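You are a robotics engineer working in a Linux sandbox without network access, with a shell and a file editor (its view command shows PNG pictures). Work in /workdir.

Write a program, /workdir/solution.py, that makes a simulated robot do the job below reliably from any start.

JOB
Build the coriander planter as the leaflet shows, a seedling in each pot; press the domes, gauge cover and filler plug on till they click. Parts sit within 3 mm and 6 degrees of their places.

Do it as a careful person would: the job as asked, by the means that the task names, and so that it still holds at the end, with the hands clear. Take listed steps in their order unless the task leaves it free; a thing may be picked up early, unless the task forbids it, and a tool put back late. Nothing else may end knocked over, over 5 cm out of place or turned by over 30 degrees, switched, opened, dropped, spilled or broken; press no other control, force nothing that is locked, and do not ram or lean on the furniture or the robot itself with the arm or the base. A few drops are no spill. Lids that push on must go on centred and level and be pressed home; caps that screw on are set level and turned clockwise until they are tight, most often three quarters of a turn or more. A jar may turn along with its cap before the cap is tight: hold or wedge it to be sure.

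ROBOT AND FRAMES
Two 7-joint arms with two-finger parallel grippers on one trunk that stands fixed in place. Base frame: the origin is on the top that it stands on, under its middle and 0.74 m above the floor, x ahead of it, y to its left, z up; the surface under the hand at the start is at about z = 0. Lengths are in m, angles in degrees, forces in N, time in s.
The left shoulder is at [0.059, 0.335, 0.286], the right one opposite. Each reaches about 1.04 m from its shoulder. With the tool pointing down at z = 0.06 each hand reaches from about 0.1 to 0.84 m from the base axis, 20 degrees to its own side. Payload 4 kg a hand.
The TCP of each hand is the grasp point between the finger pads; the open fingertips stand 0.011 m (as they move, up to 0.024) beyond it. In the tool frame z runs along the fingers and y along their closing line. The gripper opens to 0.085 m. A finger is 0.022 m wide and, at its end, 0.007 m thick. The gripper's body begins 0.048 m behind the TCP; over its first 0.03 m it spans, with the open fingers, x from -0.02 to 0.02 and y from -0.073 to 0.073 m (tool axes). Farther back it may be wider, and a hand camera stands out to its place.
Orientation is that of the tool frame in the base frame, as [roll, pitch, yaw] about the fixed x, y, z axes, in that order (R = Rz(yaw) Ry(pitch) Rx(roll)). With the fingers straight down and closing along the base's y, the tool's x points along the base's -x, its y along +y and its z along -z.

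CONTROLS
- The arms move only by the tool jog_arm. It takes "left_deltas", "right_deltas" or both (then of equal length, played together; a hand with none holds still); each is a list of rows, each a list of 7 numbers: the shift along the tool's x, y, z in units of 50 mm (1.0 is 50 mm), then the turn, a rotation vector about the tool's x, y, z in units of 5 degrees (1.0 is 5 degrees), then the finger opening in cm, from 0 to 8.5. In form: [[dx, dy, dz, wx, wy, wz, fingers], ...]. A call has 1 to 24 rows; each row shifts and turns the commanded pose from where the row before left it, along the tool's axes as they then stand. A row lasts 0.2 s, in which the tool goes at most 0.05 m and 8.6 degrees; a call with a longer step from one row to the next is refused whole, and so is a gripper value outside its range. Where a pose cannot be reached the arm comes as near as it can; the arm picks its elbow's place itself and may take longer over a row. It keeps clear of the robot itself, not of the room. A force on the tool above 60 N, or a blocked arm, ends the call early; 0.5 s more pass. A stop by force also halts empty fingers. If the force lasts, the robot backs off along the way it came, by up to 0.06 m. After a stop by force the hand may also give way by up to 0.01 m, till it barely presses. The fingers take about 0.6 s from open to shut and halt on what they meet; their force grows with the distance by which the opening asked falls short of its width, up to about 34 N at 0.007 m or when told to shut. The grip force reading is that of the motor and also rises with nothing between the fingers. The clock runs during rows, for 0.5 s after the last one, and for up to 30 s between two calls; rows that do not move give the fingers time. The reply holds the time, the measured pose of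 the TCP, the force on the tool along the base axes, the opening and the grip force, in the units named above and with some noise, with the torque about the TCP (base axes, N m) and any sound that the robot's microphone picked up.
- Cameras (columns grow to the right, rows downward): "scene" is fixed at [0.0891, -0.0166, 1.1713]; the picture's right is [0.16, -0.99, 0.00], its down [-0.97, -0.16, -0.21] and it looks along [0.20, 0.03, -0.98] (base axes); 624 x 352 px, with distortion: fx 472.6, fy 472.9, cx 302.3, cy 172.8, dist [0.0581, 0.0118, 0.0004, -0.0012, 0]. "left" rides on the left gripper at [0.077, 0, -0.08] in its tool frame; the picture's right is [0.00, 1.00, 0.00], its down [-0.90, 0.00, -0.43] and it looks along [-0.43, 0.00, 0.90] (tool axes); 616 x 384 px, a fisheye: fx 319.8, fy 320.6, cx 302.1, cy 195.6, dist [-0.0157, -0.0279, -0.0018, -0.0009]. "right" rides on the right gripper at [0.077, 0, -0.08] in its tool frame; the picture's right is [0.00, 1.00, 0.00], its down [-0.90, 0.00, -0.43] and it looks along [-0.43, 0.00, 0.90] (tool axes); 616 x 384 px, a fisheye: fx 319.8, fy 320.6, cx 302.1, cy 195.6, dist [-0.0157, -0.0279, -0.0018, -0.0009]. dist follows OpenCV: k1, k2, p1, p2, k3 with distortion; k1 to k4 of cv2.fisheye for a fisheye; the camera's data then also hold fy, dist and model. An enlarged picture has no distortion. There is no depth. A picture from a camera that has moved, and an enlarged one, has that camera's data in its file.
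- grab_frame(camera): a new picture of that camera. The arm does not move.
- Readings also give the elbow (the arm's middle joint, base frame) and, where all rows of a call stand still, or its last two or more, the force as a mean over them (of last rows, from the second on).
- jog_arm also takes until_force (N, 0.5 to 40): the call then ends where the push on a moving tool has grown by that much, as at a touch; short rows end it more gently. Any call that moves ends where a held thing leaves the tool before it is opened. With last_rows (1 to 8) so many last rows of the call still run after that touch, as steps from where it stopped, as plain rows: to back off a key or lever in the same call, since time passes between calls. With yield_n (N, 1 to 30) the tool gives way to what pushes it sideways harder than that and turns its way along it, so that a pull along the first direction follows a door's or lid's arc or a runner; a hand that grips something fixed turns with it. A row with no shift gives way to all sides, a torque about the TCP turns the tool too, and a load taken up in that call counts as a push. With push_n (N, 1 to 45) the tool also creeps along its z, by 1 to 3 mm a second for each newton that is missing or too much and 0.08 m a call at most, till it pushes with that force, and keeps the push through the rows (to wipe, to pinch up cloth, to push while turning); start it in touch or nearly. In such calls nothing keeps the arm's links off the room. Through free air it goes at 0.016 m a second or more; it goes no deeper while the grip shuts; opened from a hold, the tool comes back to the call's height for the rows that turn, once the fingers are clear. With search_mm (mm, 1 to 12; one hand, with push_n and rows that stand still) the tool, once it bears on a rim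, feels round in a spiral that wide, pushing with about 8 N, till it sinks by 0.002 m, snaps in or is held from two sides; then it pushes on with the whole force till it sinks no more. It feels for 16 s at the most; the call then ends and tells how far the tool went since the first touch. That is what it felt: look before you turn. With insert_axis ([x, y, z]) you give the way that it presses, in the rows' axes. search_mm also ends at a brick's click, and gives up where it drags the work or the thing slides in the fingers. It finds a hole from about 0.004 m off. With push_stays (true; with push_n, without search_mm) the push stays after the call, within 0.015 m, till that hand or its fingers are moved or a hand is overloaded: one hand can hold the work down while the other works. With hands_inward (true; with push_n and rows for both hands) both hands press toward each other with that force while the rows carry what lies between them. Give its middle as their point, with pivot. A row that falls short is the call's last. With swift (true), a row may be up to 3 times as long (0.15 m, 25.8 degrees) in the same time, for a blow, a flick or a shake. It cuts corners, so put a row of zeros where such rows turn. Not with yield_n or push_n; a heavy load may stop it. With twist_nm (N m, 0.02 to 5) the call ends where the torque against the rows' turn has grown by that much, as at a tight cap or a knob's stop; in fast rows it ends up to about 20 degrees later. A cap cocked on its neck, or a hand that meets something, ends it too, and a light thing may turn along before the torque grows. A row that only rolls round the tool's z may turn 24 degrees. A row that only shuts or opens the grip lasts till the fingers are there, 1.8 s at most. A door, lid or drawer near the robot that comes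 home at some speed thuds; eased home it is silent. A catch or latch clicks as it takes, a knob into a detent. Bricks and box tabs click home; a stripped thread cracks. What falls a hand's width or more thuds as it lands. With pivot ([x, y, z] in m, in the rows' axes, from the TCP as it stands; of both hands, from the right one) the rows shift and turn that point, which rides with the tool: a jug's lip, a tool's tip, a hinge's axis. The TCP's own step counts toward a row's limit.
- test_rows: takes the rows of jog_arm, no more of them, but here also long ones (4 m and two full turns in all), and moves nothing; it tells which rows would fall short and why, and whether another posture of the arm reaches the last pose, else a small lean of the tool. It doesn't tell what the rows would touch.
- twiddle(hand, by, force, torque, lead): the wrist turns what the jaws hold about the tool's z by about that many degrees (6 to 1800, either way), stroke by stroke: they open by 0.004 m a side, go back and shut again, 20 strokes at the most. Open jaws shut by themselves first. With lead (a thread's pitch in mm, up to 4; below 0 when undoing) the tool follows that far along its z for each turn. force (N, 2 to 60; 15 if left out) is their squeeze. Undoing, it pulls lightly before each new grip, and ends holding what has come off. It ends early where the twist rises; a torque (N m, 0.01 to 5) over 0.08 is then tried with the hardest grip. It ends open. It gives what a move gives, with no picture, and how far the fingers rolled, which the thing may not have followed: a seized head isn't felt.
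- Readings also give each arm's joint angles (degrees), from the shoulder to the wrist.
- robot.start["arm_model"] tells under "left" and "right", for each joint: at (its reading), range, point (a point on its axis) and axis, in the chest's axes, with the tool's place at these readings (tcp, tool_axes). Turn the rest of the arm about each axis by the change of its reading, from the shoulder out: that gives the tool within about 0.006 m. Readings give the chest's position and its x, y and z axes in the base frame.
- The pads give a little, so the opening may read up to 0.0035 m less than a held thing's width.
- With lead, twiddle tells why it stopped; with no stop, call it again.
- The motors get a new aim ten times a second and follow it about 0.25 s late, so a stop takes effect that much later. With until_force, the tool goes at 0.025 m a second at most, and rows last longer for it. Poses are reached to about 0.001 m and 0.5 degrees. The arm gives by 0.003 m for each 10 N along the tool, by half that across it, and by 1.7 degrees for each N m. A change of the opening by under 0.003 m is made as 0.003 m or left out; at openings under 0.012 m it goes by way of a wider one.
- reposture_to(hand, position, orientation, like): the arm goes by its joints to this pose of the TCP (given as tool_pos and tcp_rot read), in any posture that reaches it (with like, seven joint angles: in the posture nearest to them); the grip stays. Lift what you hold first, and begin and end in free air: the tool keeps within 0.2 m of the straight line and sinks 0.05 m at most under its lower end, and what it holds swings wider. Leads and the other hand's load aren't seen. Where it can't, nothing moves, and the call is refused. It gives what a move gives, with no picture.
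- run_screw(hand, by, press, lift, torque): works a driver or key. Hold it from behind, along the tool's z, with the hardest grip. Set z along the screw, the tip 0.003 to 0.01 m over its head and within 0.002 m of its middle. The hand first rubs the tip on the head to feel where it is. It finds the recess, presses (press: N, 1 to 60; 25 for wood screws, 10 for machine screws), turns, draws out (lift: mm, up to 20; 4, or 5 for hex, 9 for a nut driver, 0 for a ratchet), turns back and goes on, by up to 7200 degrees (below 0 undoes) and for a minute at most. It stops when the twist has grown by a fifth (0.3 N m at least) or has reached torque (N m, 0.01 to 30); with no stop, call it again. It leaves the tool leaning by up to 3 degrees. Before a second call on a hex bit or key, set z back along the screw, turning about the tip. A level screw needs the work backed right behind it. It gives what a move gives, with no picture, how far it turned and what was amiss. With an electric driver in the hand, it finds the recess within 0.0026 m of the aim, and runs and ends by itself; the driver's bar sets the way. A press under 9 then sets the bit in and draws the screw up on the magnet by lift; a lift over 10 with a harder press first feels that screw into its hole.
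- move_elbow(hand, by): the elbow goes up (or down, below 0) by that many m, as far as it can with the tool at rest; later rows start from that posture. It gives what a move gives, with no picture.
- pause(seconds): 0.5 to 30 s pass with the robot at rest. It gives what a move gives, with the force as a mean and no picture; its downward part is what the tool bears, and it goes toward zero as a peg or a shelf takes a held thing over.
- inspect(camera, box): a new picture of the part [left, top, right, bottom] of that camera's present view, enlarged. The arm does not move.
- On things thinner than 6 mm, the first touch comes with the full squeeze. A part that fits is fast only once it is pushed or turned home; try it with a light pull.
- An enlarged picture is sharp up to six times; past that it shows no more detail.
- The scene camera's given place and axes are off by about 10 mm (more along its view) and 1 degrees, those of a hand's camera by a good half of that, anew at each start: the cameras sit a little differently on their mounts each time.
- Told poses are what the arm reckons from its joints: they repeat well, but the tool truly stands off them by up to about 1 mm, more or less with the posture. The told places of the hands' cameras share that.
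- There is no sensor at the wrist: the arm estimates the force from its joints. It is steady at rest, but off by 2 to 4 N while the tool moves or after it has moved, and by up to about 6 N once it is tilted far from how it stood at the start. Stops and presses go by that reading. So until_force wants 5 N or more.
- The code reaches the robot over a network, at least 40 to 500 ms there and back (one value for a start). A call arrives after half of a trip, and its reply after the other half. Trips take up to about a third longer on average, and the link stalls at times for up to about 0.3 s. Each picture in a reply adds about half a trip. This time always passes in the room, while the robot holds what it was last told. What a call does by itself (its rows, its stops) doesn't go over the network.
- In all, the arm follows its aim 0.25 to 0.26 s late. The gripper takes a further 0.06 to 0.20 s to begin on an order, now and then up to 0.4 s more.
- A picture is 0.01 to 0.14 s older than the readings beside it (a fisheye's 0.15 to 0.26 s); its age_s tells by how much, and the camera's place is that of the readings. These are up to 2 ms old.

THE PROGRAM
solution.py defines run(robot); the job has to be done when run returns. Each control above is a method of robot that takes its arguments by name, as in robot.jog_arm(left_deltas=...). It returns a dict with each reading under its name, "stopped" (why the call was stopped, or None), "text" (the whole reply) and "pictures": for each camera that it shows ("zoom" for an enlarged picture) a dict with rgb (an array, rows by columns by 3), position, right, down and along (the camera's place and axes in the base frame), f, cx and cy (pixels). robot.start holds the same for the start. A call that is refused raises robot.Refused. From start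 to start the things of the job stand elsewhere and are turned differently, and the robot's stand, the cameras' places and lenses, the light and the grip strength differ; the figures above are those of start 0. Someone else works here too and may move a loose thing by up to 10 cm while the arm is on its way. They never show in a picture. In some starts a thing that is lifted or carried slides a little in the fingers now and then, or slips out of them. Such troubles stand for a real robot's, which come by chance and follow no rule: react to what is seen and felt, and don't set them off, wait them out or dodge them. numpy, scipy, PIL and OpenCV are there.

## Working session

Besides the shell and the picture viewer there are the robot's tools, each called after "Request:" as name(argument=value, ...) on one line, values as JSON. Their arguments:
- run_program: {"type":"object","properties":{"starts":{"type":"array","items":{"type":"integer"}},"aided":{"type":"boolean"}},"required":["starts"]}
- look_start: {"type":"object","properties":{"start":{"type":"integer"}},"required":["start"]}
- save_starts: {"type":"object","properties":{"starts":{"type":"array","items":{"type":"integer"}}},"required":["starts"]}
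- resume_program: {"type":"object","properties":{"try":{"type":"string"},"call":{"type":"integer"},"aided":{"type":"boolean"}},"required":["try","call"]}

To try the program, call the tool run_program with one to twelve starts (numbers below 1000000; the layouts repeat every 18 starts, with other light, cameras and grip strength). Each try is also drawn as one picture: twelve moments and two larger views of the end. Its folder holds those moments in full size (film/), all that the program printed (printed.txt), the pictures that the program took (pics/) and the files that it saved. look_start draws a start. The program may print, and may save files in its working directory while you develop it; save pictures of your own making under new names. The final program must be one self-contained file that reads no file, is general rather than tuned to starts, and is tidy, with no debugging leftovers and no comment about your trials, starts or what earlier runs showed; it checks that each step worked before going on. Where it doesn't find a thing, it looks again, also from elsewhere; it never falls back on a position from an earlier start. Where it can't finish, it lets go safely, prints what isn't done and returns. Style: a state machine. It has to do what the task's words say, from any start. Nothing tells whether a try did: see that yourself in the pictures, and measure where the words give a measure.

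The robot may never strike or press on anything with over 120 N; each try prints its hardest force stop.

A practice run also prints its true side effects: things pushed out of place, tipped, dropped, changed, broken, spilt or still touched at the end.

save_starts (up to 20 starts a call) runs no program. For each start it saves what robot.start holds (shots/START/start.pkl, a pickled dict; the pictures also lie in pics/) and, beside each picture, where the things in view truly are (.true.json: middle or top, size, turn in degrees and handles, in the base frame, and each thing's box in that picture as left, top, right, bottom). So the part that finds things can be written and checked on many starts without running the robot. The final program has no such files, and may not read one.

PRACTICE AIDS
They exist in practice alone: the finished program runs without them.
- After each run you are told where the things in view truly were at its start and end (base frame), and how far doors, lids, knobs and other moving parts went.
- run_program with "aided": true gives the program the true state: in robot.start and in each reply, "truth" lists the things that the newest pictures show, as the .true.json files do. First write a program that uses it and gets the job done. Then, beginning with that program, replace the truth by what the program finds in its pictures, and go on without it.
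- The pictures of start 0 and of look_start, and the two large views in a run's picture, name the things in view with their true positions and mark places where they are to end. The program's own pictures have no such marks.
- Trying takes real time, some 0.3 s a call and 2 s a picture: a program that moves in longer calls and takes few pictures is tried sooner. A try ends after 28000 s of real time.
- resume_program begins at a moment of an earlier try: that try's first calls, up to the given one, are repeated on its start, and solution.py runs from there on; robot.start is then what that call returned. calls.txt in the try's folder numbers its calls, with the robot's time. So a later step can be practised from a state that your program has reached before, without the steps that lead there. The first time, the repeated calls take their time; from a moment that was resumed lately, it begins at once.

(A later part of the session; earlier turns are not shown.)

```bash
cd /workdir && wc -l src/*.py x_debug.py && cat src/a_geom.py src/b_kin.py src/c_shapes.py
```

```text
  110 src/a_geom.py
   92 src/b_kin.py
  117 src/c_shapes.py
  198 src/d_kinds.py
  276 src/e_vision.py
  109 src/e_x_find.py
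  311 src/f_arm.py
  119 src/g_grasp.py
  325 src/h_job.py
   59 x_debug.py
 1716 total
"""Builds the coriander planter of the leaflet with two arms and their hand cameras."""
from dataclasses import dataclass
from enum import Enum
from functools import lru_cache

import cv2
import numpy as np
from scipy.spatial.transform import Rotation

HANDS = ("left", "right")
EX, EY, UP = np.eye(3)
MM = 0.001


class Setback(Exception):
    """A step did not go as planned."""


# ---------------------------------------------------------------- geometry

def unit(v):
    v = np.asarray(v, float)
    return v / np.maximum(np.linalg.norm(v, axis=-1, keepdims=True), 1e-12)


def turn(axis, degrees):
    """Rotation matrices about one axis, for one angle or an array of them."""
    x, y, z = axis
    k = np.array([[0, -z, y], [z, 0, -x], [-y, x, 0]])
    a = np.radians(degrees)[..., None, None]
    return np.eye(3) + np.sin(a) * k + (1 - np.cos(a)) * (k @ k)


def from_rotvec(w):
    return Rotation.from_rotvec(w).as_matrix()


def to_rotvec(R):
    return Rotation.from_matrix(R).as_rotvec()


def angle_between(a, b):
    return float(np.degrees(np.arccos(np.clip(unit(a) @ unit(b), -1, 1))))


def heading(degrees):
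    a = np.radians(degrees)
    return np.stack([np.cos(a), np.sin(a), 0 * a], -1)


def heading_of(v):
    return float(np.degrees(np.arctan2(v[1], v[0])))


def righting(a, b):
    """The least rotation that takes one direction to another."""
    return from_rotvec(unit(np.cross(a, b)) * np.radians(angle_between(a, b)))


def frame_about(axis):
    """A rotation whose third column is the axis."""
    x = unit(np.cross(EY if abs(axis[1]) < 0.9 else EX, axis))
    return np.stack([x, np.cross(axis, x), axis], 1)


def tool_down(yaw):
    """Fingers straight down; the camera, which rides on the tool's +x, looks toward the heading."""
    return turn(UP, yaw) @ np.diag([-1.0, 1.0, -1.0])


@dataclass
class Pose:
    p: np.ndarray
    R: np.ndarray

    def __matmul__(self, other):
        return Pose(self.p + self.R @ other.p, self.R @ other.R)

    def inverse(self):
        return Pose(-self.R.T @ self.p, self.R.T)

    def apply(self, points):
        return np.asarray(points, float) @ self.R.T + self.p

    def local(self, points):
        return (np.asarray(points, float) - self.p) @ self.R

    def shifted(self, by):
        return Pose(self.p + by, self.R)

    def nudged(self, step):
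        """Moved by a shift and a rotation vector, both in its own axes."""
        return self @ Pose(np.asarray(step[:3], float), from_rotvec(step[3:6]))

    @property
    def axis(self):
        return self.R[:, 2]


def apart(a, b):
    """The distance and the angle in degrees between two poses."""
    return np.linalg.norm(a.p - b.p), np.degrees(np.arccos(np.clip(((a.R * b.R).sum() - 1) / 2, -1, 1)))


def between(a, b, step, degrees):
    """Poses from a (left out) to b on a straight line, no farther apart than step and degrees."""
    w = to_rotvec(a.R.T @ b.R)
    n = int(max(1, np.ceil(np.linalg.norm(b.p - a.p) / step), np.ceil(np.degrees(np.linalg.norm(w)) / degrees)))
    return [Pose(a.p + (b.p - a.p) * i / n, a.R @ from_rotvec(w * i / n)) for i in range(1, n + 1)]


# ---------------------------------------------------------------- kinematics

def zyz(R):
    """Both sets of z-y-z angles of a stack of rotations, in degrees: shape (..., 2, 3)."""
    a = np.degrees(np.arctan2(R[..., 1, 2], R[..., 0, 2]))
    b = np.degrees(np.arccos(np.clip(R[..., 2, 2], -1, 1)))
    c = np.degrees(np.arctan2(R[..., 2, 1], -R[..., 2, 0]))
    return np.stack([np.stack([a, b, c], -1), np.stack([a + 180, -b, c + 180], -1)], -2)


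class Chain:
    """One arm's joints, from the model that the robot tells."""

    def __init__(self, start, hand):
        model = start["arm_model"][hand]
        chest = Pose(np.array(start["chest position"]), np.array(start["chest axes"]).T)
        self.limits = np.array(model["range"])
        self.axes = unit(np.array(model["axis"]) @ chest.R.T)
        self.points = chest.apply(model["point"])
        self.tool = chest @ Pose(np.array(model["tcp"]), Rotation.from_matrix(np.array(model["tool_axes"]).T).as_matrix())
        p, R, axes, points = self.forward(-np.array(model["at"]))
        self.tool, self.axes, self.points = Pose(p, R), axes, points
        self.signs = np.sign(axes[:, 1] + axes[:, 2])
        self.shoulder = np.array([*points[0, :2], points[1, 2]])
        self.upper, self.fore, self.hand = np.diff([points[1, 2], points[3, 2], points[5, 2], p[2]])

    def forward(self, q):
        """TCP, tool axes, joint axes and joint points for one posture or a stack of them."""
        q = np.asarray(q, float)
        R = np.broadcast_to(np.eye(3), q.shape[:-1] + (3, 3))
        t = np.zeros(q.shape[:-1] + (3,))
        axes, points = [], []
        for i, (axis, point) in enumerate(zip(self.axes, self.points)):
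            axes.append(R @ axis)
            points.append(R @ point + t)
            R = R @ turn(axis, q[..., i])
            t = points[-1] - R @ point
        return R @ self.tool.p + t, R @ self.tool.R, np.stack(axes, -2), np.stack(points, -2)

    def pose(self, q):
        return Pose(*self.forward(q)[:2])

    def margin(self, q):
        """Degrees left to the nearest joint limit or to a straight elbow; the elbow's bend is foreseen well and may come closer."""
        left = np.minimum(q - self.limits[:, 0], self.limits[:, 1] - q) * (1, 1, 1, 3, 1, 1, 1)
        return np.minimum(left.min(-1), q[..., 3] - 10)

    def settle(self, q, p, R, rounds=3):
        """The nearest postures that reach the poses, as the arm itself would take them, and how far they miss."""
        q = np.array(q, float)
        for _ in range(rounds):
            at, axes_at, axes, points = self.forward(q)
            D = R @ np.swapaxes(axes_at, -1, -2)
            w = 0.5 * np.stack([D[..., 2, 1] - D[..., 1, 2], D[..., 0, 2] - D[..., 2, 0], D[..., 1, 0] - D[..., 0, 1]], -1)
            miss = np.concatenate([p - at, w], -1)
            J = np.concatenate([np.cross(axes, at[..., None, :] - points), axes], -1)
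            step = J @ np.linalg.solve(np.swapaxes(J, -1, -2) @ J + 1e-5 * np.eye(6), miss[..., None])
            q += np.clip(np.degrees(step[..., 0]), -25, 25)
        return q, np.linalg.norm(miss * [1, 1, 1, 0.2, 0.2, 0.2], axis=-1)

    def follow(self, q, poses):
        """Postures along a line of poses from one posture or a stack, and whether each follows it smoothly."""
        q = np.array(q, float)
        path, good = [], np.ones(q.shape[:-1], bool)
        for pose in poses:
            new, miss = self.settle(q, pose.p, pose.R)
            good &= (miss < 0.001) & (np.abs(new - q).max(-1) < 22)
            path.append(new)
            q = new
        return np.stack(path, -2), good

    def postures(self, p, R, swivels=np.arange(-90, 91, 15.0)):
        """Rough postures for a stack of poses, shape (poses, choices, 7); NaN where out of reach."""
        line = p - self.hand * R[..., 2] - self.shoulder
        d = np.linalg.norm(line, axis=-1)[:, None, None]
        n = unit(line)[:, None]
        along = (self.upper ** 2 - self.fore ** 2 + d ** 2) / (2 * d)
        off = np.sqrt(np.maximum(self.upper ** 2 - along ** 2, 1e-9))
        up = unit(UP - n * n[..., 2:] + 1e-6)
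        s = np.radians(swivels)[:, None]
        upper = unit(along * n + off * (np.cos(s) * up + np.sin(s) * np.cross(n, up)))
        fore = unit(line[:, None] - self.upper * upper)
        hinge = unit(np.cross(upper, fore))
        q = np.zeros((len(p), len(swivels), 2, 2, 7))
        q[..., :3] = zyz(np.stack([np.cross(hinge, upper), hinge, upper], -1))[:, :, :, None]
        q[..., 3] = np.degrees(np.arccos(np.clip((upper * fore).sum(-1), -1, 1)))[:, :, None, None]
        q[..., 4:] = zyz(np.stack([np.cross(hinge, fore), hinge, fore], -2) @ (R @ self.tool.R.T)[:, None])[:, :, None]
        q = (q * self.signs + 180) % 360 - 180
        q[np.abs(along[:, 0, 0]) >= self.upper] = np.nan
        return q.reshape(len(p), -1, 7)



# ---------------------------------------------------------------- solids

@dataclass
class Solid:
    """A box (radius 0) or a cylinder about its z (no half sizes in x and y)."""
    pose: Pose
    half: np.ndarray
    radius: float = 0.0

    def moved(self, pose):
        return Solid(pose @ self.pose, self.half, self.radius)

    def grown(self, by):
        return Solid(self.pose, self.half + by * (UP if self.radius else np.ones(3)), self.radius and self.radius + by)

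    def distance(self, points):
        q = np.abs(self.pose.local(points)) - self.half
        across = np.hypot(*np.maximum(q[:, :2], 0).T) + np.minimum(q[:, :2].max(1), 0) - self.radius
        return np.hypot(np.maximum(across, 0), np.maximum(q[:, 2], 0)) + np.minimum(np.maximum(across, q[:, 2]), 0)

    def hides(self, points, eye):
        """Which of the points it hides from the eye."""
        a = self.pose.local(points)
        d = self.pose.local(eye) - a + 1e-12
        bound = np.sign(d) * (self.half + self.radius * (EX + EY))
        enter, leave = ((-bound - a) / d).max(1), ((bound - a) / d).min(1)
        if self.radius:
            dd, ad, aa = ((u[:, :2] * v[:, :2]).sum(1) for u, v in ((d, d), (a, d), (a, a)))
            root = np.sqrt(np.maximum(ad ** 2 - dd * (aa - self.radius ** 2), 0))
            enter, leave = np.maximum(enter, (-ad - root) / dd), np.minimum(leave, (-ad + root) / dd)
        return np.minimum(leave, 1) > np.maximum(enter, 0)


def box(x, y, z):
    """A box from its three spans in mm."""
    spans = np.array([x, y, z]) * MM
    return Solid(Pose(spans.mean(1), np.eye(3)), np.abs(np.diff(spans)[:, 0]) / 2)


def rod(a, b, radius):
    a, b = np.asarray(a, float), np.asarray(b, float)
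    return Solid(Pose((a + b) / 2, frame_about(unit(b - a))), UP * np.linalg.norm(b - a) / 2, radius)


def peg(x, y, z, radius):
    """An upright cylinder, in mm."""
    return rod(np.array([x, y, z[0]]) * MM, np.array([x, y, z[1]]) * MM, radius * MM)


def clearance(solids, balls, limit=0.05):
    """Least room between the solids and each stack of balls (x, y, z, radius), up to the limit."""
    flat = balls.reshape(-1, 4)
    centres, radii = np.ascontiguousarray(flat[:, :3]), flat[:, 3]
    squares, room = (centres ** 2).sum(1), np.full(len(flat), limit)
    for solid in solids:
        p, reach = solid.pose.p, np.linalg.norm(solid.half) + solid.radius + limit
        near = np.flatnonzero(squares - 2 * (centres @ p) + p @ p < (reach + radii) ** 2)
        if len(near):
            room[near] = np.minimum(room[near], solid.distance(centres[near]) - radii[near])
    return room.reshape(balls.shape[:-1]).min(-1)


def hidden(solids, points, eye):
    return np.any([np.zeros(len(points), bool)] + [solid.hides(points, eye) for solid in solids], 0)


def carried(balls, p, R):
    """Balls given in a frame, for one pose of that frame or a stack."""
    centres = balls[:, :3] @ np.swapaxes(R, -1, -2) + p[..., None, :]
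    return np.concatenate([centres, np.broadcast_to(balls[:, 3:], centres.shape[:-1] + (1,))], -1)


def filled(solid, most=0.02):
    """Balls that fill a solid; flat ones are filled with balls no farther apart than the given spacing."""
    size = solid.half + solid.radius * (EX + EY)
    r = size.min()
    if solid.radius > r:
        centres = [(solid.radius - r) * heading(a) for a in range(0, 360, 30)]
    else:
        counts = np.ceil(2 * (size - r) / max(1.5 * r, most)).astype(int) + 1
        centres = np.stack(np.meshgrid(*[np.linspace(r - s, s - r, n) for s, n in zip(size, counts)]), -1).reshape(-1, 3)
    return np.c_[solid.pose.apply(centres), np.full(len(centres), r)]


# ---------------------------------------------------------------- the hand

def fingertip(gap):
    """How far the fingertips stand beyond the TCP."""
    return np.sqrt(0.0575 ** 2 - (gap / 2 - 0.0055) ** 2) - 0.033


def finger_solids(gap):
    g, tip = gap / MM / 2, fingertip(gap) / MM
    low = (58 + g / 7, -61 - g * g / 75)
    links = [((g + 3.75, tip - 3.75), (g + 3.75, tip - 34), 3.75, 11), ((g + 8, tip - 13), (g + 8, tip - 40), 6, 11),
             ((g + 7, tip - 44), (g + 25.5, tip - 48.5), 6.5, 14), ((g + 25.5, tip - 48.5), low, 6.5, 14),
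             ((13, -75), (g + 7, tip - 44), 6.5, 19.5), (low, (31, -81), 7, 14)]
    solids = []
    for side in (1, -1):
        for a, b, thick, wide in links:
            a, b = (np.array([0, side * y, z]) * MM for y, z in (a, b))
            along = unit(b - a)
            half = np.array([wide * MM, thick * MM, np.linalg.norm(b - a) / 2 + thick * MM])
            solids.append(Solid(Pose((a + b) / 2, np.stack([EX, np.cross(along, EX), along], 1)), half))
    return solids + [box((-20, 20), (-24, 24), (-78, -48))]


PALM = np.array([(0, -20, -88, 24), (0, 20, -88, 24), (-16, 0, -88, 22), (16, 0, -88, 22), (0, 0, -118, 42), (0, 0, -150, 42),
                 (0, 0, -185, 42), (-38, 0, -94, 22), (-38, 0, -110, 22), (81, 0, -98, 24), (55, 0, -115, 20),
                 (56, -24, -151, 27), (56, 0, -151, 27), (56, 24, -151, 27)]) * MM


def hand_balls(gap):
    corners = [(x, side * (gap / 2 + y), fingertip(gap), 0) for x in (-0.011, 0.011) for y in (0, 0.0075) for side in (1, -1)]
    return np.vstack([filled(solid, 0.008 if solid.half[1] < 0.005 else 0.016) for solid in finger_solids(gap)] + [corners, PALM])
```

```bash
cd /workdir && cat src/d_kinds.py
```

```text
# ---------------------------------------------------------------- the things of the job

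def circle(x, y, z, radius, count=72):
    """Points of a level circle, from mm."""
    return (np.array([x, y, z]) + radius * heading(np.arange(count) * 360 / count)) * MM


def corners(solid):
    return solid.pose.apply(np.stack(np.meshgrid(*[(-h, h) for h in solid.half]), -1).reshape(-1, 3))


@dataclass
class Piece:
    """A convex piece whose outline shows in pictures; or an opening, of which one side or both show."""
    points: np.ndarray
    colour: str = ""
    opening: bool = False
    side: int = 0


@dataclass(eq=False)
class Kind:
    """A shape in its own frame: the origin is the middle of its foot and z is its axis."""
    name: str
    pieces: list
    solids: list
    opaque: list
    skin: np.ndarray = None

    def __post_init__(self):
        self.round = self.skin is not None
        self.height = max(piece.points[:, 2].max() for piece in self.pieces)
        self.balls = np.vstack([filled(solid) for solid in self.solids])


def lathed(name, profiles, openings=(), clear=(), extra=()):
    """A round part, from the (height, radius) profile in mm of each of its coloured pieces."""
    pieces = [Piece(np.vstack([circle(0, 0, h, r) for h, r in profile]), colour) for colour, profile in profiles]
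    pieces += [Piece(circle(0, 0, h, r), opening=True) for h, r in openings]
    solids = [peg(0, 0, (profile[0][0], profile[-1][0]), max(r for _, r in profile)) for _, profile in profiles]
    opaque = [peg(0, 0, (h0 + 0.3, h1 - 0.3), min(r0, r1) - 0.3) for i, (_, profile) in enumerate(profiles) if i not in clear
              for (h0, r0), (h1, r1) in zip(profile, profile[1:])]
    skin = [circle(0, 0, h, r, 24) for _, profile in profiles for a, b in zip(profile, profile[1:])
            for h, r in np.linspace(a, b, int(b[0] - a[0]) // 6 + 2)]
    return Kind(name, pieces, solids + list(extra), opaque + [solid.grown(-0.004) for solid in extra], np.vstack(skin))


WICK = lathed("wick", [("orange", [(0, 5), (1, 6), (35, 6), (36, 5)])])
FLOAT = lathed("float", [("white", [(0, 6), (2, 7.5), (75, 7.5)]), ("red", [(75, 7.5), (107, 7.5), (110, 5.5)])])
PLUG = lathed("filler plug", [("green", [(0, 9), (1, 9.7), (10, 9.7)]), ("green", [(10, 14.7), (21.4, 14.7), (24.3, 12.8)])])
COVER = lathed("gauge cover", [("milky", [(0, 15), (46, 14.6)]), ("blue", [(46, 14.5), (49, 14.5), (52, 12.4)])], clear=[0])
POT = lathed("pot", [("black", [(0, 17.9), (36, 21.8)]), ("black", [(36, 28), (39.2, 28)]),
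                     ("black", [(39.2, 23.35), (49.5, 23.35), (51, 22.3)])], openings=[(51, 20.3)])
SEEDLING = lathed("seedling", [("brown", [(0, 12), (3, 13.5), (45, 17.7), (57, 17.2)])], extra=[peg(0, 0, (66, 95), 19)])
DOME = lathed("dome", [("milky", [(0, 28.2), (4, 28.2)]), ("milky", [(4, 26.9), (67, 26.1), (73.7, 24.2), (77, 16.5)])], clear=[0, 1])

# The angle of a lying part's axis from the vertical, and the height of its middle.
LYING = {WICK: (90, 6 * MM), FLOAT: (90, 7.5 * MM), PLUG: (90, 14.5 * MM), COVER: (90, 14.3 * MM),
         POT: (77, 23 * MM), SEEDLING: (84, 15.7 * MM), DOME: (90.5, 26 * MM)}
FLAT_TOPPED = (POT, DOME, COVER, PLUG)
STATIONS = (-126, -60, 6, 72)
GAUGE, FILLER = (136, 24), (136, -24)


def make_deck():
    plate, handle, collar = box((-170, 170), (-55, 55), (8, 12)), box((-40, 40), (40, 50), (12, 32)), peg(*GAUGE, (12, 22), 11.5)
    pieces = [Piece(corners(box((-170, 170), (-55, 55), (10.4, 12))), "white"), Piece(corners(handle.grown(-0.0006)), "white")]
    for x, y, r in [(u, 0, 22.65) for u in STATIONS] + [(*FILLER, 10.2)]:
        pieces += [Piece(circle(x, y, z, r), "white", True, side) for z, side in ((12, 1), (10.4, -1))]
    pieces.append(Piece(circle(*GAUGE, 21.8, 8.75), opening=True))
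    return Kind("deck", pieces, [plate, handle, collar, box((-164, 164), (-49, 49), (0, 8))], [handle.grown(-0.001)])


def make_tank():
    def rim(x, y, z):
        return np.vstack([circle(i * (x - 6), j * (y - 6), z, 6, 24) for i in (1, -1) for j in (1, -1)])

    walls = [box((-170, 170), (50 * s, 55 * s), (0, 68)) for s in (1, -1)] + [box((165 * s, 170 * s), (-55, 55), (0, 68)) for s in (1, -1)]
    pieces = [Piece(np.vstack([rim(169.3, 54.3, 0), rim(169.7, 54.7, 66.7)]), "teal"), Piece(rim(165.5, 50.6, 65.5), opening=True, side=1)]
    pieces += [Piece(circle(u, 0, 17, 7.4), opening=True) for u in STATIONS]
    solids = walls + [box((-165, 165), (-50, 50), (0, 4))] + [peg(u, 0, (4, 17), 10) for u in STATIONS]
    return Kind("tank", pieces, solids, [wall.grown(-0.0015).moved(Pose(-0.0015 * UP, np.eye(3))) for wall in walls])


DECK, TANK = make_deck(), make_tank()
SLAB = box((-170, 170), (-420, 420), (0, 12))
BOARD = Kind("board", [Piece(corners(SLAB), "grey")], [SLAB], [])


@dataclass(eq=False)
class Thing:
    """A kind at a pose, and how well the pictures bore it out."""
    kind: Kind
    pose: Pose
    belief: float = 0.0

    @property
    def middle(self):
        return self.pose.apply(UP * self.kind.height / 2)

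    def solids(self):
        return [solid.moved(self.pose) for solid in self.kind.solids]

    def points(self):
        return self.pose.apply(np.vstack([piece.points[::3] for piece in self.kind.pieces]))


# ---------------------------------------------------------------- the leaflet

@dataclass(eq=False)
class Seat:
    """A part's place on its host (mm); how far above it the fit begins, and the part is free to move sideways."""
    kind: Kind
    host: "Seat" = None
    place: tuple = (0, 0, 0)
    entry: float = 0
    free: float = 0
    clicks: bool = False
    part: Thing = None

    def pose(self, above=0):
        return self.host.part.pose @ Pose((np.array(self.place) + above * UP) * MM, np.eye(3))


def leaflet_seats():
    """The seats in the order of the leaflet's steps."""
    tank = Seat(TANK)
    wicks = [Seat(WICK, tank, (u, 0, 4), 13, 13) for u in STATIONS]
    deck = Seat(DECK, tank, (0, 0, 60), 8, 8)
    fittings = [Seat(FLOAT, deck, (*GAUGE, -56), 78, 78), Seat(PLUG, deck, (*FILLER, 2), 10, 10, True),
                Seat(COVER, deck, (*GAUGE, 12), 10, 42, True)]
    pots = [Seat(POT, deck, (u, 0, -24), 36, 36) for u in STATIONS]
    seedlings = [Seat(SEEDLING, pot, (0, 0, 4), 47, 47) for pot in pots]
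    domes = [Seat(DOME, pot, (0, 0, 39.2), 12, 60, True) for pot in pots]
    return [tank, *wicks, deck, *fittings, *pots, *seedlings, *domes]


# ---------------------------------------------------------------- the workplace

TABLE = box((-2000, 2000), (-2000, 2000), (-100, 0))
POST = [peg(0, 0, (0, 80), 46), box((-117, 68), (-32, 32), (70, 112)), rod((-0.015, 0, 0.11), (-0.165, 0.01, 0.72), 0.025)]
UNSEEN = [box((0, 2000), (-2000, 2000), (0, 130)), box((620, 2000), (-2000, 2000), (0, 280)),
          box((680, 2000), (-2000, 2000), (0, 2000)), box((-2000, 2000), (-2000, -585), (0, 2000))]

# These stand in the board's frame.
WALLS = [box((370, 2000), (-2000, 2000), (0, 2000)), box((-2000, 2000), (-2000, -600), (0, 2000))]
LEAFLET = [box((0, 25), (-220, 220), (0, 315)).moved(Pose(0.188 * EX, turn(EY, 29.5))), box((185, 372), (-220, 220), (0, 3))]
HOLDERS = [peg(x, -325, (12, 24), 10.5) for x in (-125, -44, 38, 119)] + [peg(-90, -385, (12, 32), 12.5)]
TABLE_TOP = (-0.4, -0.59), (0.36, 0.58)


class Scene:
    """What is known to be on the table."""

    def __init__(self):
        self.board, self.seats, self.loose = None, leaflet_seats(), []

    def fitted(self):
        return [seat.part for seat in self.seats if seat.part]

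    def carrier(self):
        """The part of the planter that takes the next ones: the tank, and later the deck."""
        return [part for part in self.fitted() if not part.kind.round][-1]

    def wanted(self, kind):
        return sum(seat.kind is kind and seat.part is None for seat in self.seats)

    def move_planter(self, by):
        for part in self.fitted():
            part.pose = by @ part.pose

    def on_board(self, solids):
        return [solid.moved(self.board.pose) for solid in solids]

    def floor(self):
        return [TABLE] + self.on_board([SLAB]) if self.board else []

    def standing(self, without=(), holders=True):
        """The solids of all that stands on the table."""
        if self.board is None:
            return UNSEEN + POST
        things = [thing for thing in self.fitted() + self.loose if thing not in without]
        return POST + self.on_board(WALLS + LEAFLET + HOLDERS * holders) + [solid for thing in things for solid in thing.solids()]

    def solids(self, without=()):
        return self.floor() + self.standing(without)

    def ground(self, points):
        """The height of what a part would rest on at each of the points."""
        z = np.zeros(points.shape[:-1])
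        for thing in [self.board] + self.fitted() + self.loose:
            if not thing.kind.round:
                local = thing.pose.local(points)
                inside = (np.abs(local[..., :2]) < thing.kind.pieces[0].points.max(0)[:2]).all(-1)
                z[inside] = thing.pose.p[2] + (0.004 if thing.kind is TANK else 0.012)
        return z
```

```bash
cd /workdir && cat src/h_job.py
```

```text
# ---------------------------------------------------------------- the job

State = Enum("State", "SURVEY CHOOSE SEARCH APPROACH GRASP RESET CARRY INSERT PRESS VERIFY RECOVER REVIEW DONE")

HOVER = 0.07
MOST_SETBACKS, MOST_TRIES = 30, 14
SURVEY_SPOTS = ((0.12, 0.40), (-0.11, 0.42), (-0.16, 0.14), (0.10, 0.14))


class Job:
    """The state machine: each state is a method that returns the next state."""

    def __init__(self, robot):
        self.scene = Scene()
        self.arms = [Arm(robot, hand, self.scene) for hand in HANDS]
        self.arms[0].other, self.arms[1].other = self.arms[::-1]
        self.arm, self.seat, self.part, self.view = self.arms[0], None, None, None
        self.shunned, self.last_seen, self.sweep = [], {}, []
        self.setbacks, self.tries = 0, dict.fromkeys(self.scene.seats, 0)

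    def run(self):
        state = State.SURVEY
        while state is not State.DONE:
            try:
                state = getattr(self, state.name.lower())()
            except Setback as setback:
                self.setbacks += 1
                print(f"{state.name.lower()}: {setback}")
                state = State.RECOVER if self.setbacks < MOST_SETBACKS else State.DONE
        self.finish()

    def use(self, arm):
        self.arm = arm
        arm.other.park()

    # Getting to know the table.

    def survey(self):
        views = []
        for arm in self.arms:
            self.use(arm)
            self.calibrate(arm)
            for x, y in SURVEY_SPOTS:
                views.append(arm.look_at(self.scene.board.pose.apply((x, y * arm.side, 0)), 0.44, (0, 12, 24)))
        take_stock(self.scene, views, *self.table_top())
        return State.CHOOSE

    def table_top(self):
        return [self.scene.board.pose.apply((*corner, 0))[:2] for corner in TABLE_TOP]

    def calibrate(self, arm):
        """Finds board, tank and deck, and from several views of them how the hand's camera sits."""
        scene = self.scene
        views = [arm.look_at(np.array([0.36, y * arm.side, 0]), 0.44, (0, 12)) for y in (0.2, -0.03)]
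        for x, z, yaw in ((0.38, 0.2, 100), (0.36, 0.28, 180), (0.38, 0.22, 260)):
            arm.go_to_any([(0, [Pose(np.array([x, -0.04, z]), tool_down(yaw - 40 * arm.side))], None)], OPEN)
            views.append(arm.snap())
        if scene.board is None:
            area = (0.15, -0.3), (0.6, 0.3)
            fixtures = [find_fixture(BOARD, views, *area, 0, range(-6, 7, 2))] + [find_fixture(kind, views, *area, 0.012) for kind in (TANK, DECK)]
        else:
            fixtures = [scene.board, scene.seats[0].part, scene.loose[0]]
        for windows in ((20, 12, 7, 4, 2), (4, 2, 1.5, 1.5)):
            fixtures = refine([level_guess(fixture) for fixture in fixtures], views, windows, calibrating=arm)
            fixtures[1:] = [right_way_round(fixture, views) for fixture in fixtures[1:]]
        scene.board, scene.seats[0].part, scene.loose = fixtures[0], fixtures[1], [fixtures[2]]

    def look_round(self, point, leans=(0, 15, 30)):
        """Takes stock of what lies round a point."""
        nearby = [part for part in self.scene.loose if np.linalg.norm(part.middle - point) < 0.05]
        self.view = self.arm.look_at(point * (1, 1, 0) + 0.02 * UP, 0.3, leans, nearby)
        low, high = self.table_top()
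        take_stock(self.scene, [self.view], np.maximum(point[:2] - 0.14, low), np.minimum(point[:2] + 0.14, high))

    # Picking a part.

    def choose(self):
        self.seat = next((seat for seat in self.scene.seats if seat.part is None), None)
        if self.seat is None:
            return State.REVIEW
        if self.tries[self.seat] >= MOST_TRIES:
            return State.DONE
        parts = [part for part in self.scene.loose if part.kind is self.seat.kind]
        if not parts:
            return State.SEARCH
        self.sweep = []
        self.tries[self.seat] += 1
        best = self.easiest(parts) or self.easiest([other for other in self.scene.loose if other not in parts and other.kind.round
                                                    and any(near(other.solids(), part.middle, 0.09) for part in parts)])
        if best is None:
            raise Setback(f"no {self.seat.kind.name} can be taken")
        arm, self.part = best
        self.use(arm)
        return State.APPROACH

    def options(self, arm, part):
        """The arm's ways to take the part, as (cost, stops, hold)."""
        options, serves = [], self.serves(arm)
        for hold in clear_holds(part, self.scene.standing([part]) + arm.column + arm.other.column, self.scene.floor()):
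            failures = [apart(hold.tool, tool) for who, tool in self.shunned if who is arm]
            cost = hold.cost + sum(2 for distance, angle in failures if distance < 0.03 and angle < 25)
            cost += REGRASP * (hold.is_from_above(part) and not serves)
            options.append((cost, [backed_off(hold.tool, HOVER), hold.tool], hold))
        return options

    def serves(self, arm):
        """Whether the arm reaches the present seat."""
        kind = self.seat.kind
        height = GRIPS[kind][1] + 20 if kind.round else 35
        return arm.reaches_down(self.seat.pose(height).p)[0]

    def easiest(self, parts):
        """The arm and the part that go best together, or None."""
        choices = []
        for part in parts:
            for arm in self.arms:
                options = self.options(arm, part)
                if options:
                    costs = np.array([option[0] for option in options]) + arm.effort(*stacked([option[2].tool for option in options]))
                    across = max(0, -arm.side * part.middle[1]) * 5
                    choices.append((costs.min() + across + 0.3 * (arm is not self.arm) + 10 * max(0, SURE - part.belief), arm, part))
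        choices = [choice for choice in choices if np.isfinite(choice[0])]
        return min(choices, key=lambda choice: choice[0])[1:] if choices else None

    def search(self):
        """Looks over the table spot by spot, beginning where such a part was last seen."""
        if not self.sweep:
            low, high = self.table_top()
            spots = grid(low + 0.1, high - 0.03, 0.18, lambda spots: 0).reshape(-1, 3)
            hint = self.last_seen.get(self.seat.kind, self.scene.board.middle)
            self.sweep = [hint] + sorted(spots, key=lambda spot: np.linalg.norm(spot - hint))
        spot = self.sweep.pop(0)
        self.use(self.arms[int(spot[1] < 0)])
        self.look_round(spot)
        if not self.sweep:
            self.setbacks += MOST_SETBACKS // 3
            raise Setback(f"no {self.seat.kind.name} found")
        return State.CHOOSE

    def approach(self):
        """Looks at the part from nearby, as it may have been moved."""
        kind, expected = self.part.kind, self.part.middle
        self.last_seen[kind] = expected
        if kind is DECK:
            self.view = self.arm.look_at(expected, 0.36, without=[self.part])
            self.part.pose = right_way_round(self.part, [self.view], self.scene.standing([self.part])).pose
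            return State.GRASP
        self.look_round(expected)
        found = [part for part in self.scene.loose if part.kind is kind and np.linalg.norm(part.middle - expected) < 0.025]
        if not found:
            return State.CHOOSE
        self.part = found[0]
        return State.GRASP

    def grasp(self):
        arm, part, scene = self.arm, self.part, self.scene
        options = self.options(arm, part)
        if not options:
            return State.CHOOSE
        self.shunned.append((arm, min(options, key=lambda option: option[0])[2].tool))
        _, hold = arm.go_to_any(options, OPEN)
        self.shunned[-1] = (arm, hold.tool)
        fit = fit_resting(part, [self.view, arm.snap(part.points())], scene.ground, scene.solids([part]))
        if fit.belief < LIKELY - 0.1:
            part.belief = 1.0
            return State.CHOOSE
        part.pose = fit.pose
        options = [option for option in self.options(arm, part) if apart(option[2].tool, hold.tool)[1] < 25]
        if not options:
            return State.CHOOSE
        hold = min(options, key=lambda option: option[0] + apart(option[2].tool, hold.tool)[1] / 5)[2]
        arm.opening = hold.opening
        arm.line(backed_off(hold.tool, HOVER - 0.015))
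        if not arm.would_reach(hold.tool):
            raise Setback(f"the {part.kind.name} is out of reach this way")
        if not arm.feel(hold.tool, 0.005, 9) or apart(arm.pose, hold.tool)[0] > 0.003:
            raise Setback(f"the hand met something on its way to the {part.kind.name}")
        arm.fingers(0)
        if not -0.0055 < arm.gap - hold.width < 0.004:
            raise Setback(f"the fingers missed the {part.kind.name}")
        scene.loose.remove(part)
        arm.hold, arm.load = hold, Thing(part.kind, hold.tool.inverse() @ part.pose)
        arm.line(arm.pose.shifted(0.05 * UP), 0.012)
        self.shunned.pop()
        ready = part.kind is self.seat.kind and hold.is_from_above(part) and self.serves(arm)
        return State.CARRY if ready else State.RESET

    # Bringing it somewhere.

    def in_hand(self, view, solids):
        """Measures where the part sits in the fingers."""
        arm = self.arm
        pads = arm.pose @ Pose(UP * (fingertip(arm.gap) - PAD), np.eye(3))
        fit, = refine([Guess(arm.held(), pads, (3, 0.7, 2, 0.7, 4, 0.7))], [view], (5, 3, 2, 1.2, 0.8), solids)
        fit.belief = support(fit, [view], solids)[0]
        arm.load = Thing(fit.kind, arm.pose.inverse() @ fit.pose, fit.belief)

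    def tool_for(self, goal):
        """The tool pose, nearest to the present one, that puts the held part at the goal."""
        arm = self.arm
        held = arm.held().pose
        return Pose(goal.p, righting(held.axis, goal.axis) @ held.R if arm.load.kind.round else goal.R) @ arm.load.pose.inverse()

    def placings(self, goals, hover):
        """Options for putting the held part at any of the (cost, pose) goals with room to let go."""
        arm = self.arm
        tools = [goal @ arm.load.pose.inverse() for _, goal in goals]
        rooms = hand_room(tools, arm.hold.width, arm.hold.width + 0.008, self.scene.standing() + arm.column, self.scene.floor())
        return [(cost + max(0, 0.012 - room) * 120, [tool.shifted(hover * UP), tool], goal)
                for (cost, goal), tool, room in zip(goals, tools, rooms) if room > 0.0005]

    def let_go(self):
        arm = self.arm
        arm.load = None
        arm.fingers(min(OPEN, arm.gap + 0.011))
        arm.line(backed_off(arm.pose, HOVER), 0.015)

    def reset(self):
        """Stands the part on a free spot, or lays it there, so that it can be taken again in a better way."""
        arm, scene, kind = self.arm, self.scene, self.arm.load.kind
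        R, height = set_down_bearing(arm.load)
        spots = free_spots(scene, (arm.pose.p + scene.carrier().pose.p) / 2, [arm] if self.serves(arm) else self.arms)
        goals = [(cost, posed(kind, spot + height * UP, turn(UP, yaw) @ R).pose) for spot, cost in spots for yaw in range(0, 360, 20)]
        if is_lying(Thing(kind, goals[0][1])):
            axes = np.array([goal.axis for _, goal in goals])
            tools = [Pose(goal.p, turn(UP, heading_of(axis)) @ turn(EY, 45) @ tool_down(yaw))
                     for (_, goal), axis in zip(goals, axes) for yaw in (0, 180)]
            efforts = arm.effort(*stacked(tools)).reshape(-1, 2).min(1)
            goals = [(cost + effort, goal) for (cost, goal), effort in zip(goals, efforts)]
        _, goal = arm.go_to_any(self.placings(goals, 0.05))
        self.in_hand(arm.snap(arm.held().points()), [])
        arm.line(self.tool_for(goal.shifted(0.006 * UP)), 0.015)
        arm.feel(self.tool_for(goal.shifted(-0.004 * UP)), MM, 5)
        self.let_go()
        scene.loose.append(Thing(kind, goal, 1.0))
        return State.CHOOSE

    def carry(self):
        """Brings the part over its seat and lines it up by sight."""
        arm, seat, scene = self.arm, self.seat, self.scene
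        goals = []
        for yaw in range(0, 360, 15) if seat.kind.round else [0]:
            goal = seat.pose(self.release_height()) @ Pose(np.zeros(3), turn(UP, yaw))
            eye = (goal.shifted(seat.entry * MM * UP) @ arm.load.pose.inverse() @ arm.mount).p
            ring = seat.pose(seat.entry + 2).apply(circle(0, 0, 0, 20, 12))
            goals.append((2 * hidden(scene.standing(), ring, eye).mean(), goal))
        arm.go_to_any(self.placings(goals, (seat.free + 30) * MM))
        self.locate_seat(arm.snap())
        self.in_hand(arm.snap(arm.held().points()), [])
        arm.line(self.tool_for(seat.pose(seat.free + 12)), 0.015)
        return State.INSERT

    def release_height(self):
        return 3.5 if self.seat.kind is SEEDLING else 0

    def locate_seat(self, view):
        """Corrects the planter's pose, and that of the pot that takes the part, from a view."""
        scene, host = self.scene, self.seat.host.part
        carrier, held = scene.carrier(), self.arm.held().solids() if self.arm.load else []
        solids = scene.standing([carrier, scene.seats[0].part]) + held
        fit, = refine([Guess(carrier, carrier.pose, (3, 3, 1, 0.2, 0.2, 0.7))], [view], (5, 3, 1.5, 1), solids)
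        fit.belief = support(fit, [view], solids)[0]
        scene.move_planter(fit.pose @ carrier.pose.inverse())
        if host.kind.round:
            solids = scene.standing([host]) + held
            host.pose = refine([Guess(host, host.pose, (1, 1, 0.5, 0.3, 0.3, 0))], [view], (2, 1.2, 0.8), solids)[0].pose

    def height_over_seat(self):
        return self.seat.pose().local(self.arm.held().pose.p)[2] / MM

    def insert(self):
        arm, seat = self.arm, self.seat
        if seat.free > seat.entry:
            arm.feel(self.tool_for(seat.pose(seat.entry + 10)), 0.005, 7)
        view = arm.snap()
        self.locate_seat(view)
        self.in_hand(view, self.scene.standing())
        arm.line(self.tool_for(seat.pose(seat.entry + 3)), 0.005)
        arm.feel(self.tool_for(seat.pose(self.release_height() - 2 * (seat.kind is not SEEDLING))), 0.0015, 6)
        if self.height_over_seat() > self.release_height() + 3:
            arm.still(5, push_n=12, search_mm=4)
        if seat.clicks:
            arm.still(12, push_n=28)
        self.let_go()
        seat.part = Thing(seat.kind, seat.pose())
        return State.VERIFY

    def verify(self):
        arm, seat = self.arm, self.seat
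        view = arm.snap()
        part = seat.part
        solids = self.scene.standing([part] + [self.scene.seats[0].part] * (part.kind is DECK))
        fit, = refine([Guess(part, part.pose, (2, 2, 2, 2, 2, 0 if part.kind.round else 1))], [view], (4, 2, 1.2), solids)
        fit.belief = support(fit, [view], solids)[0]
        self.checked = fit
        if not self.scene.wanted(seat.kind):
            self.scene.loose = [other for other in self.scene.loose if other.kind is not seat.kind]
        return State.CHOOSE

    def recover(self):
        arm = self.arm
        if arm.load:
            arm.jog(between(arm.pose, arm.pose.shifted(0.05 * UP), 0.015, 5))
            return State.RESET
        arm.fingers(min(OPEN, arm.gap + 0.012))
        arm.jog(between(arm.pose, backed_off(arm.pose, 0.05), 0.015, 5))
        return State.CHOOSE if self.scene.board else State.SURVEY

    def review(self):
        return State.DONE

    def finish(self):
        for arm in self.arms:
            try:
                arm.park()
            except Setback:
                pass
        left = [seat.kind.name for seat in self.scene.seats if seat.part is None]
        print("Not fitted: " + ", ".join(left) if left else "The planter is built.")


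def run(robot):
    Job(robot).run()
```

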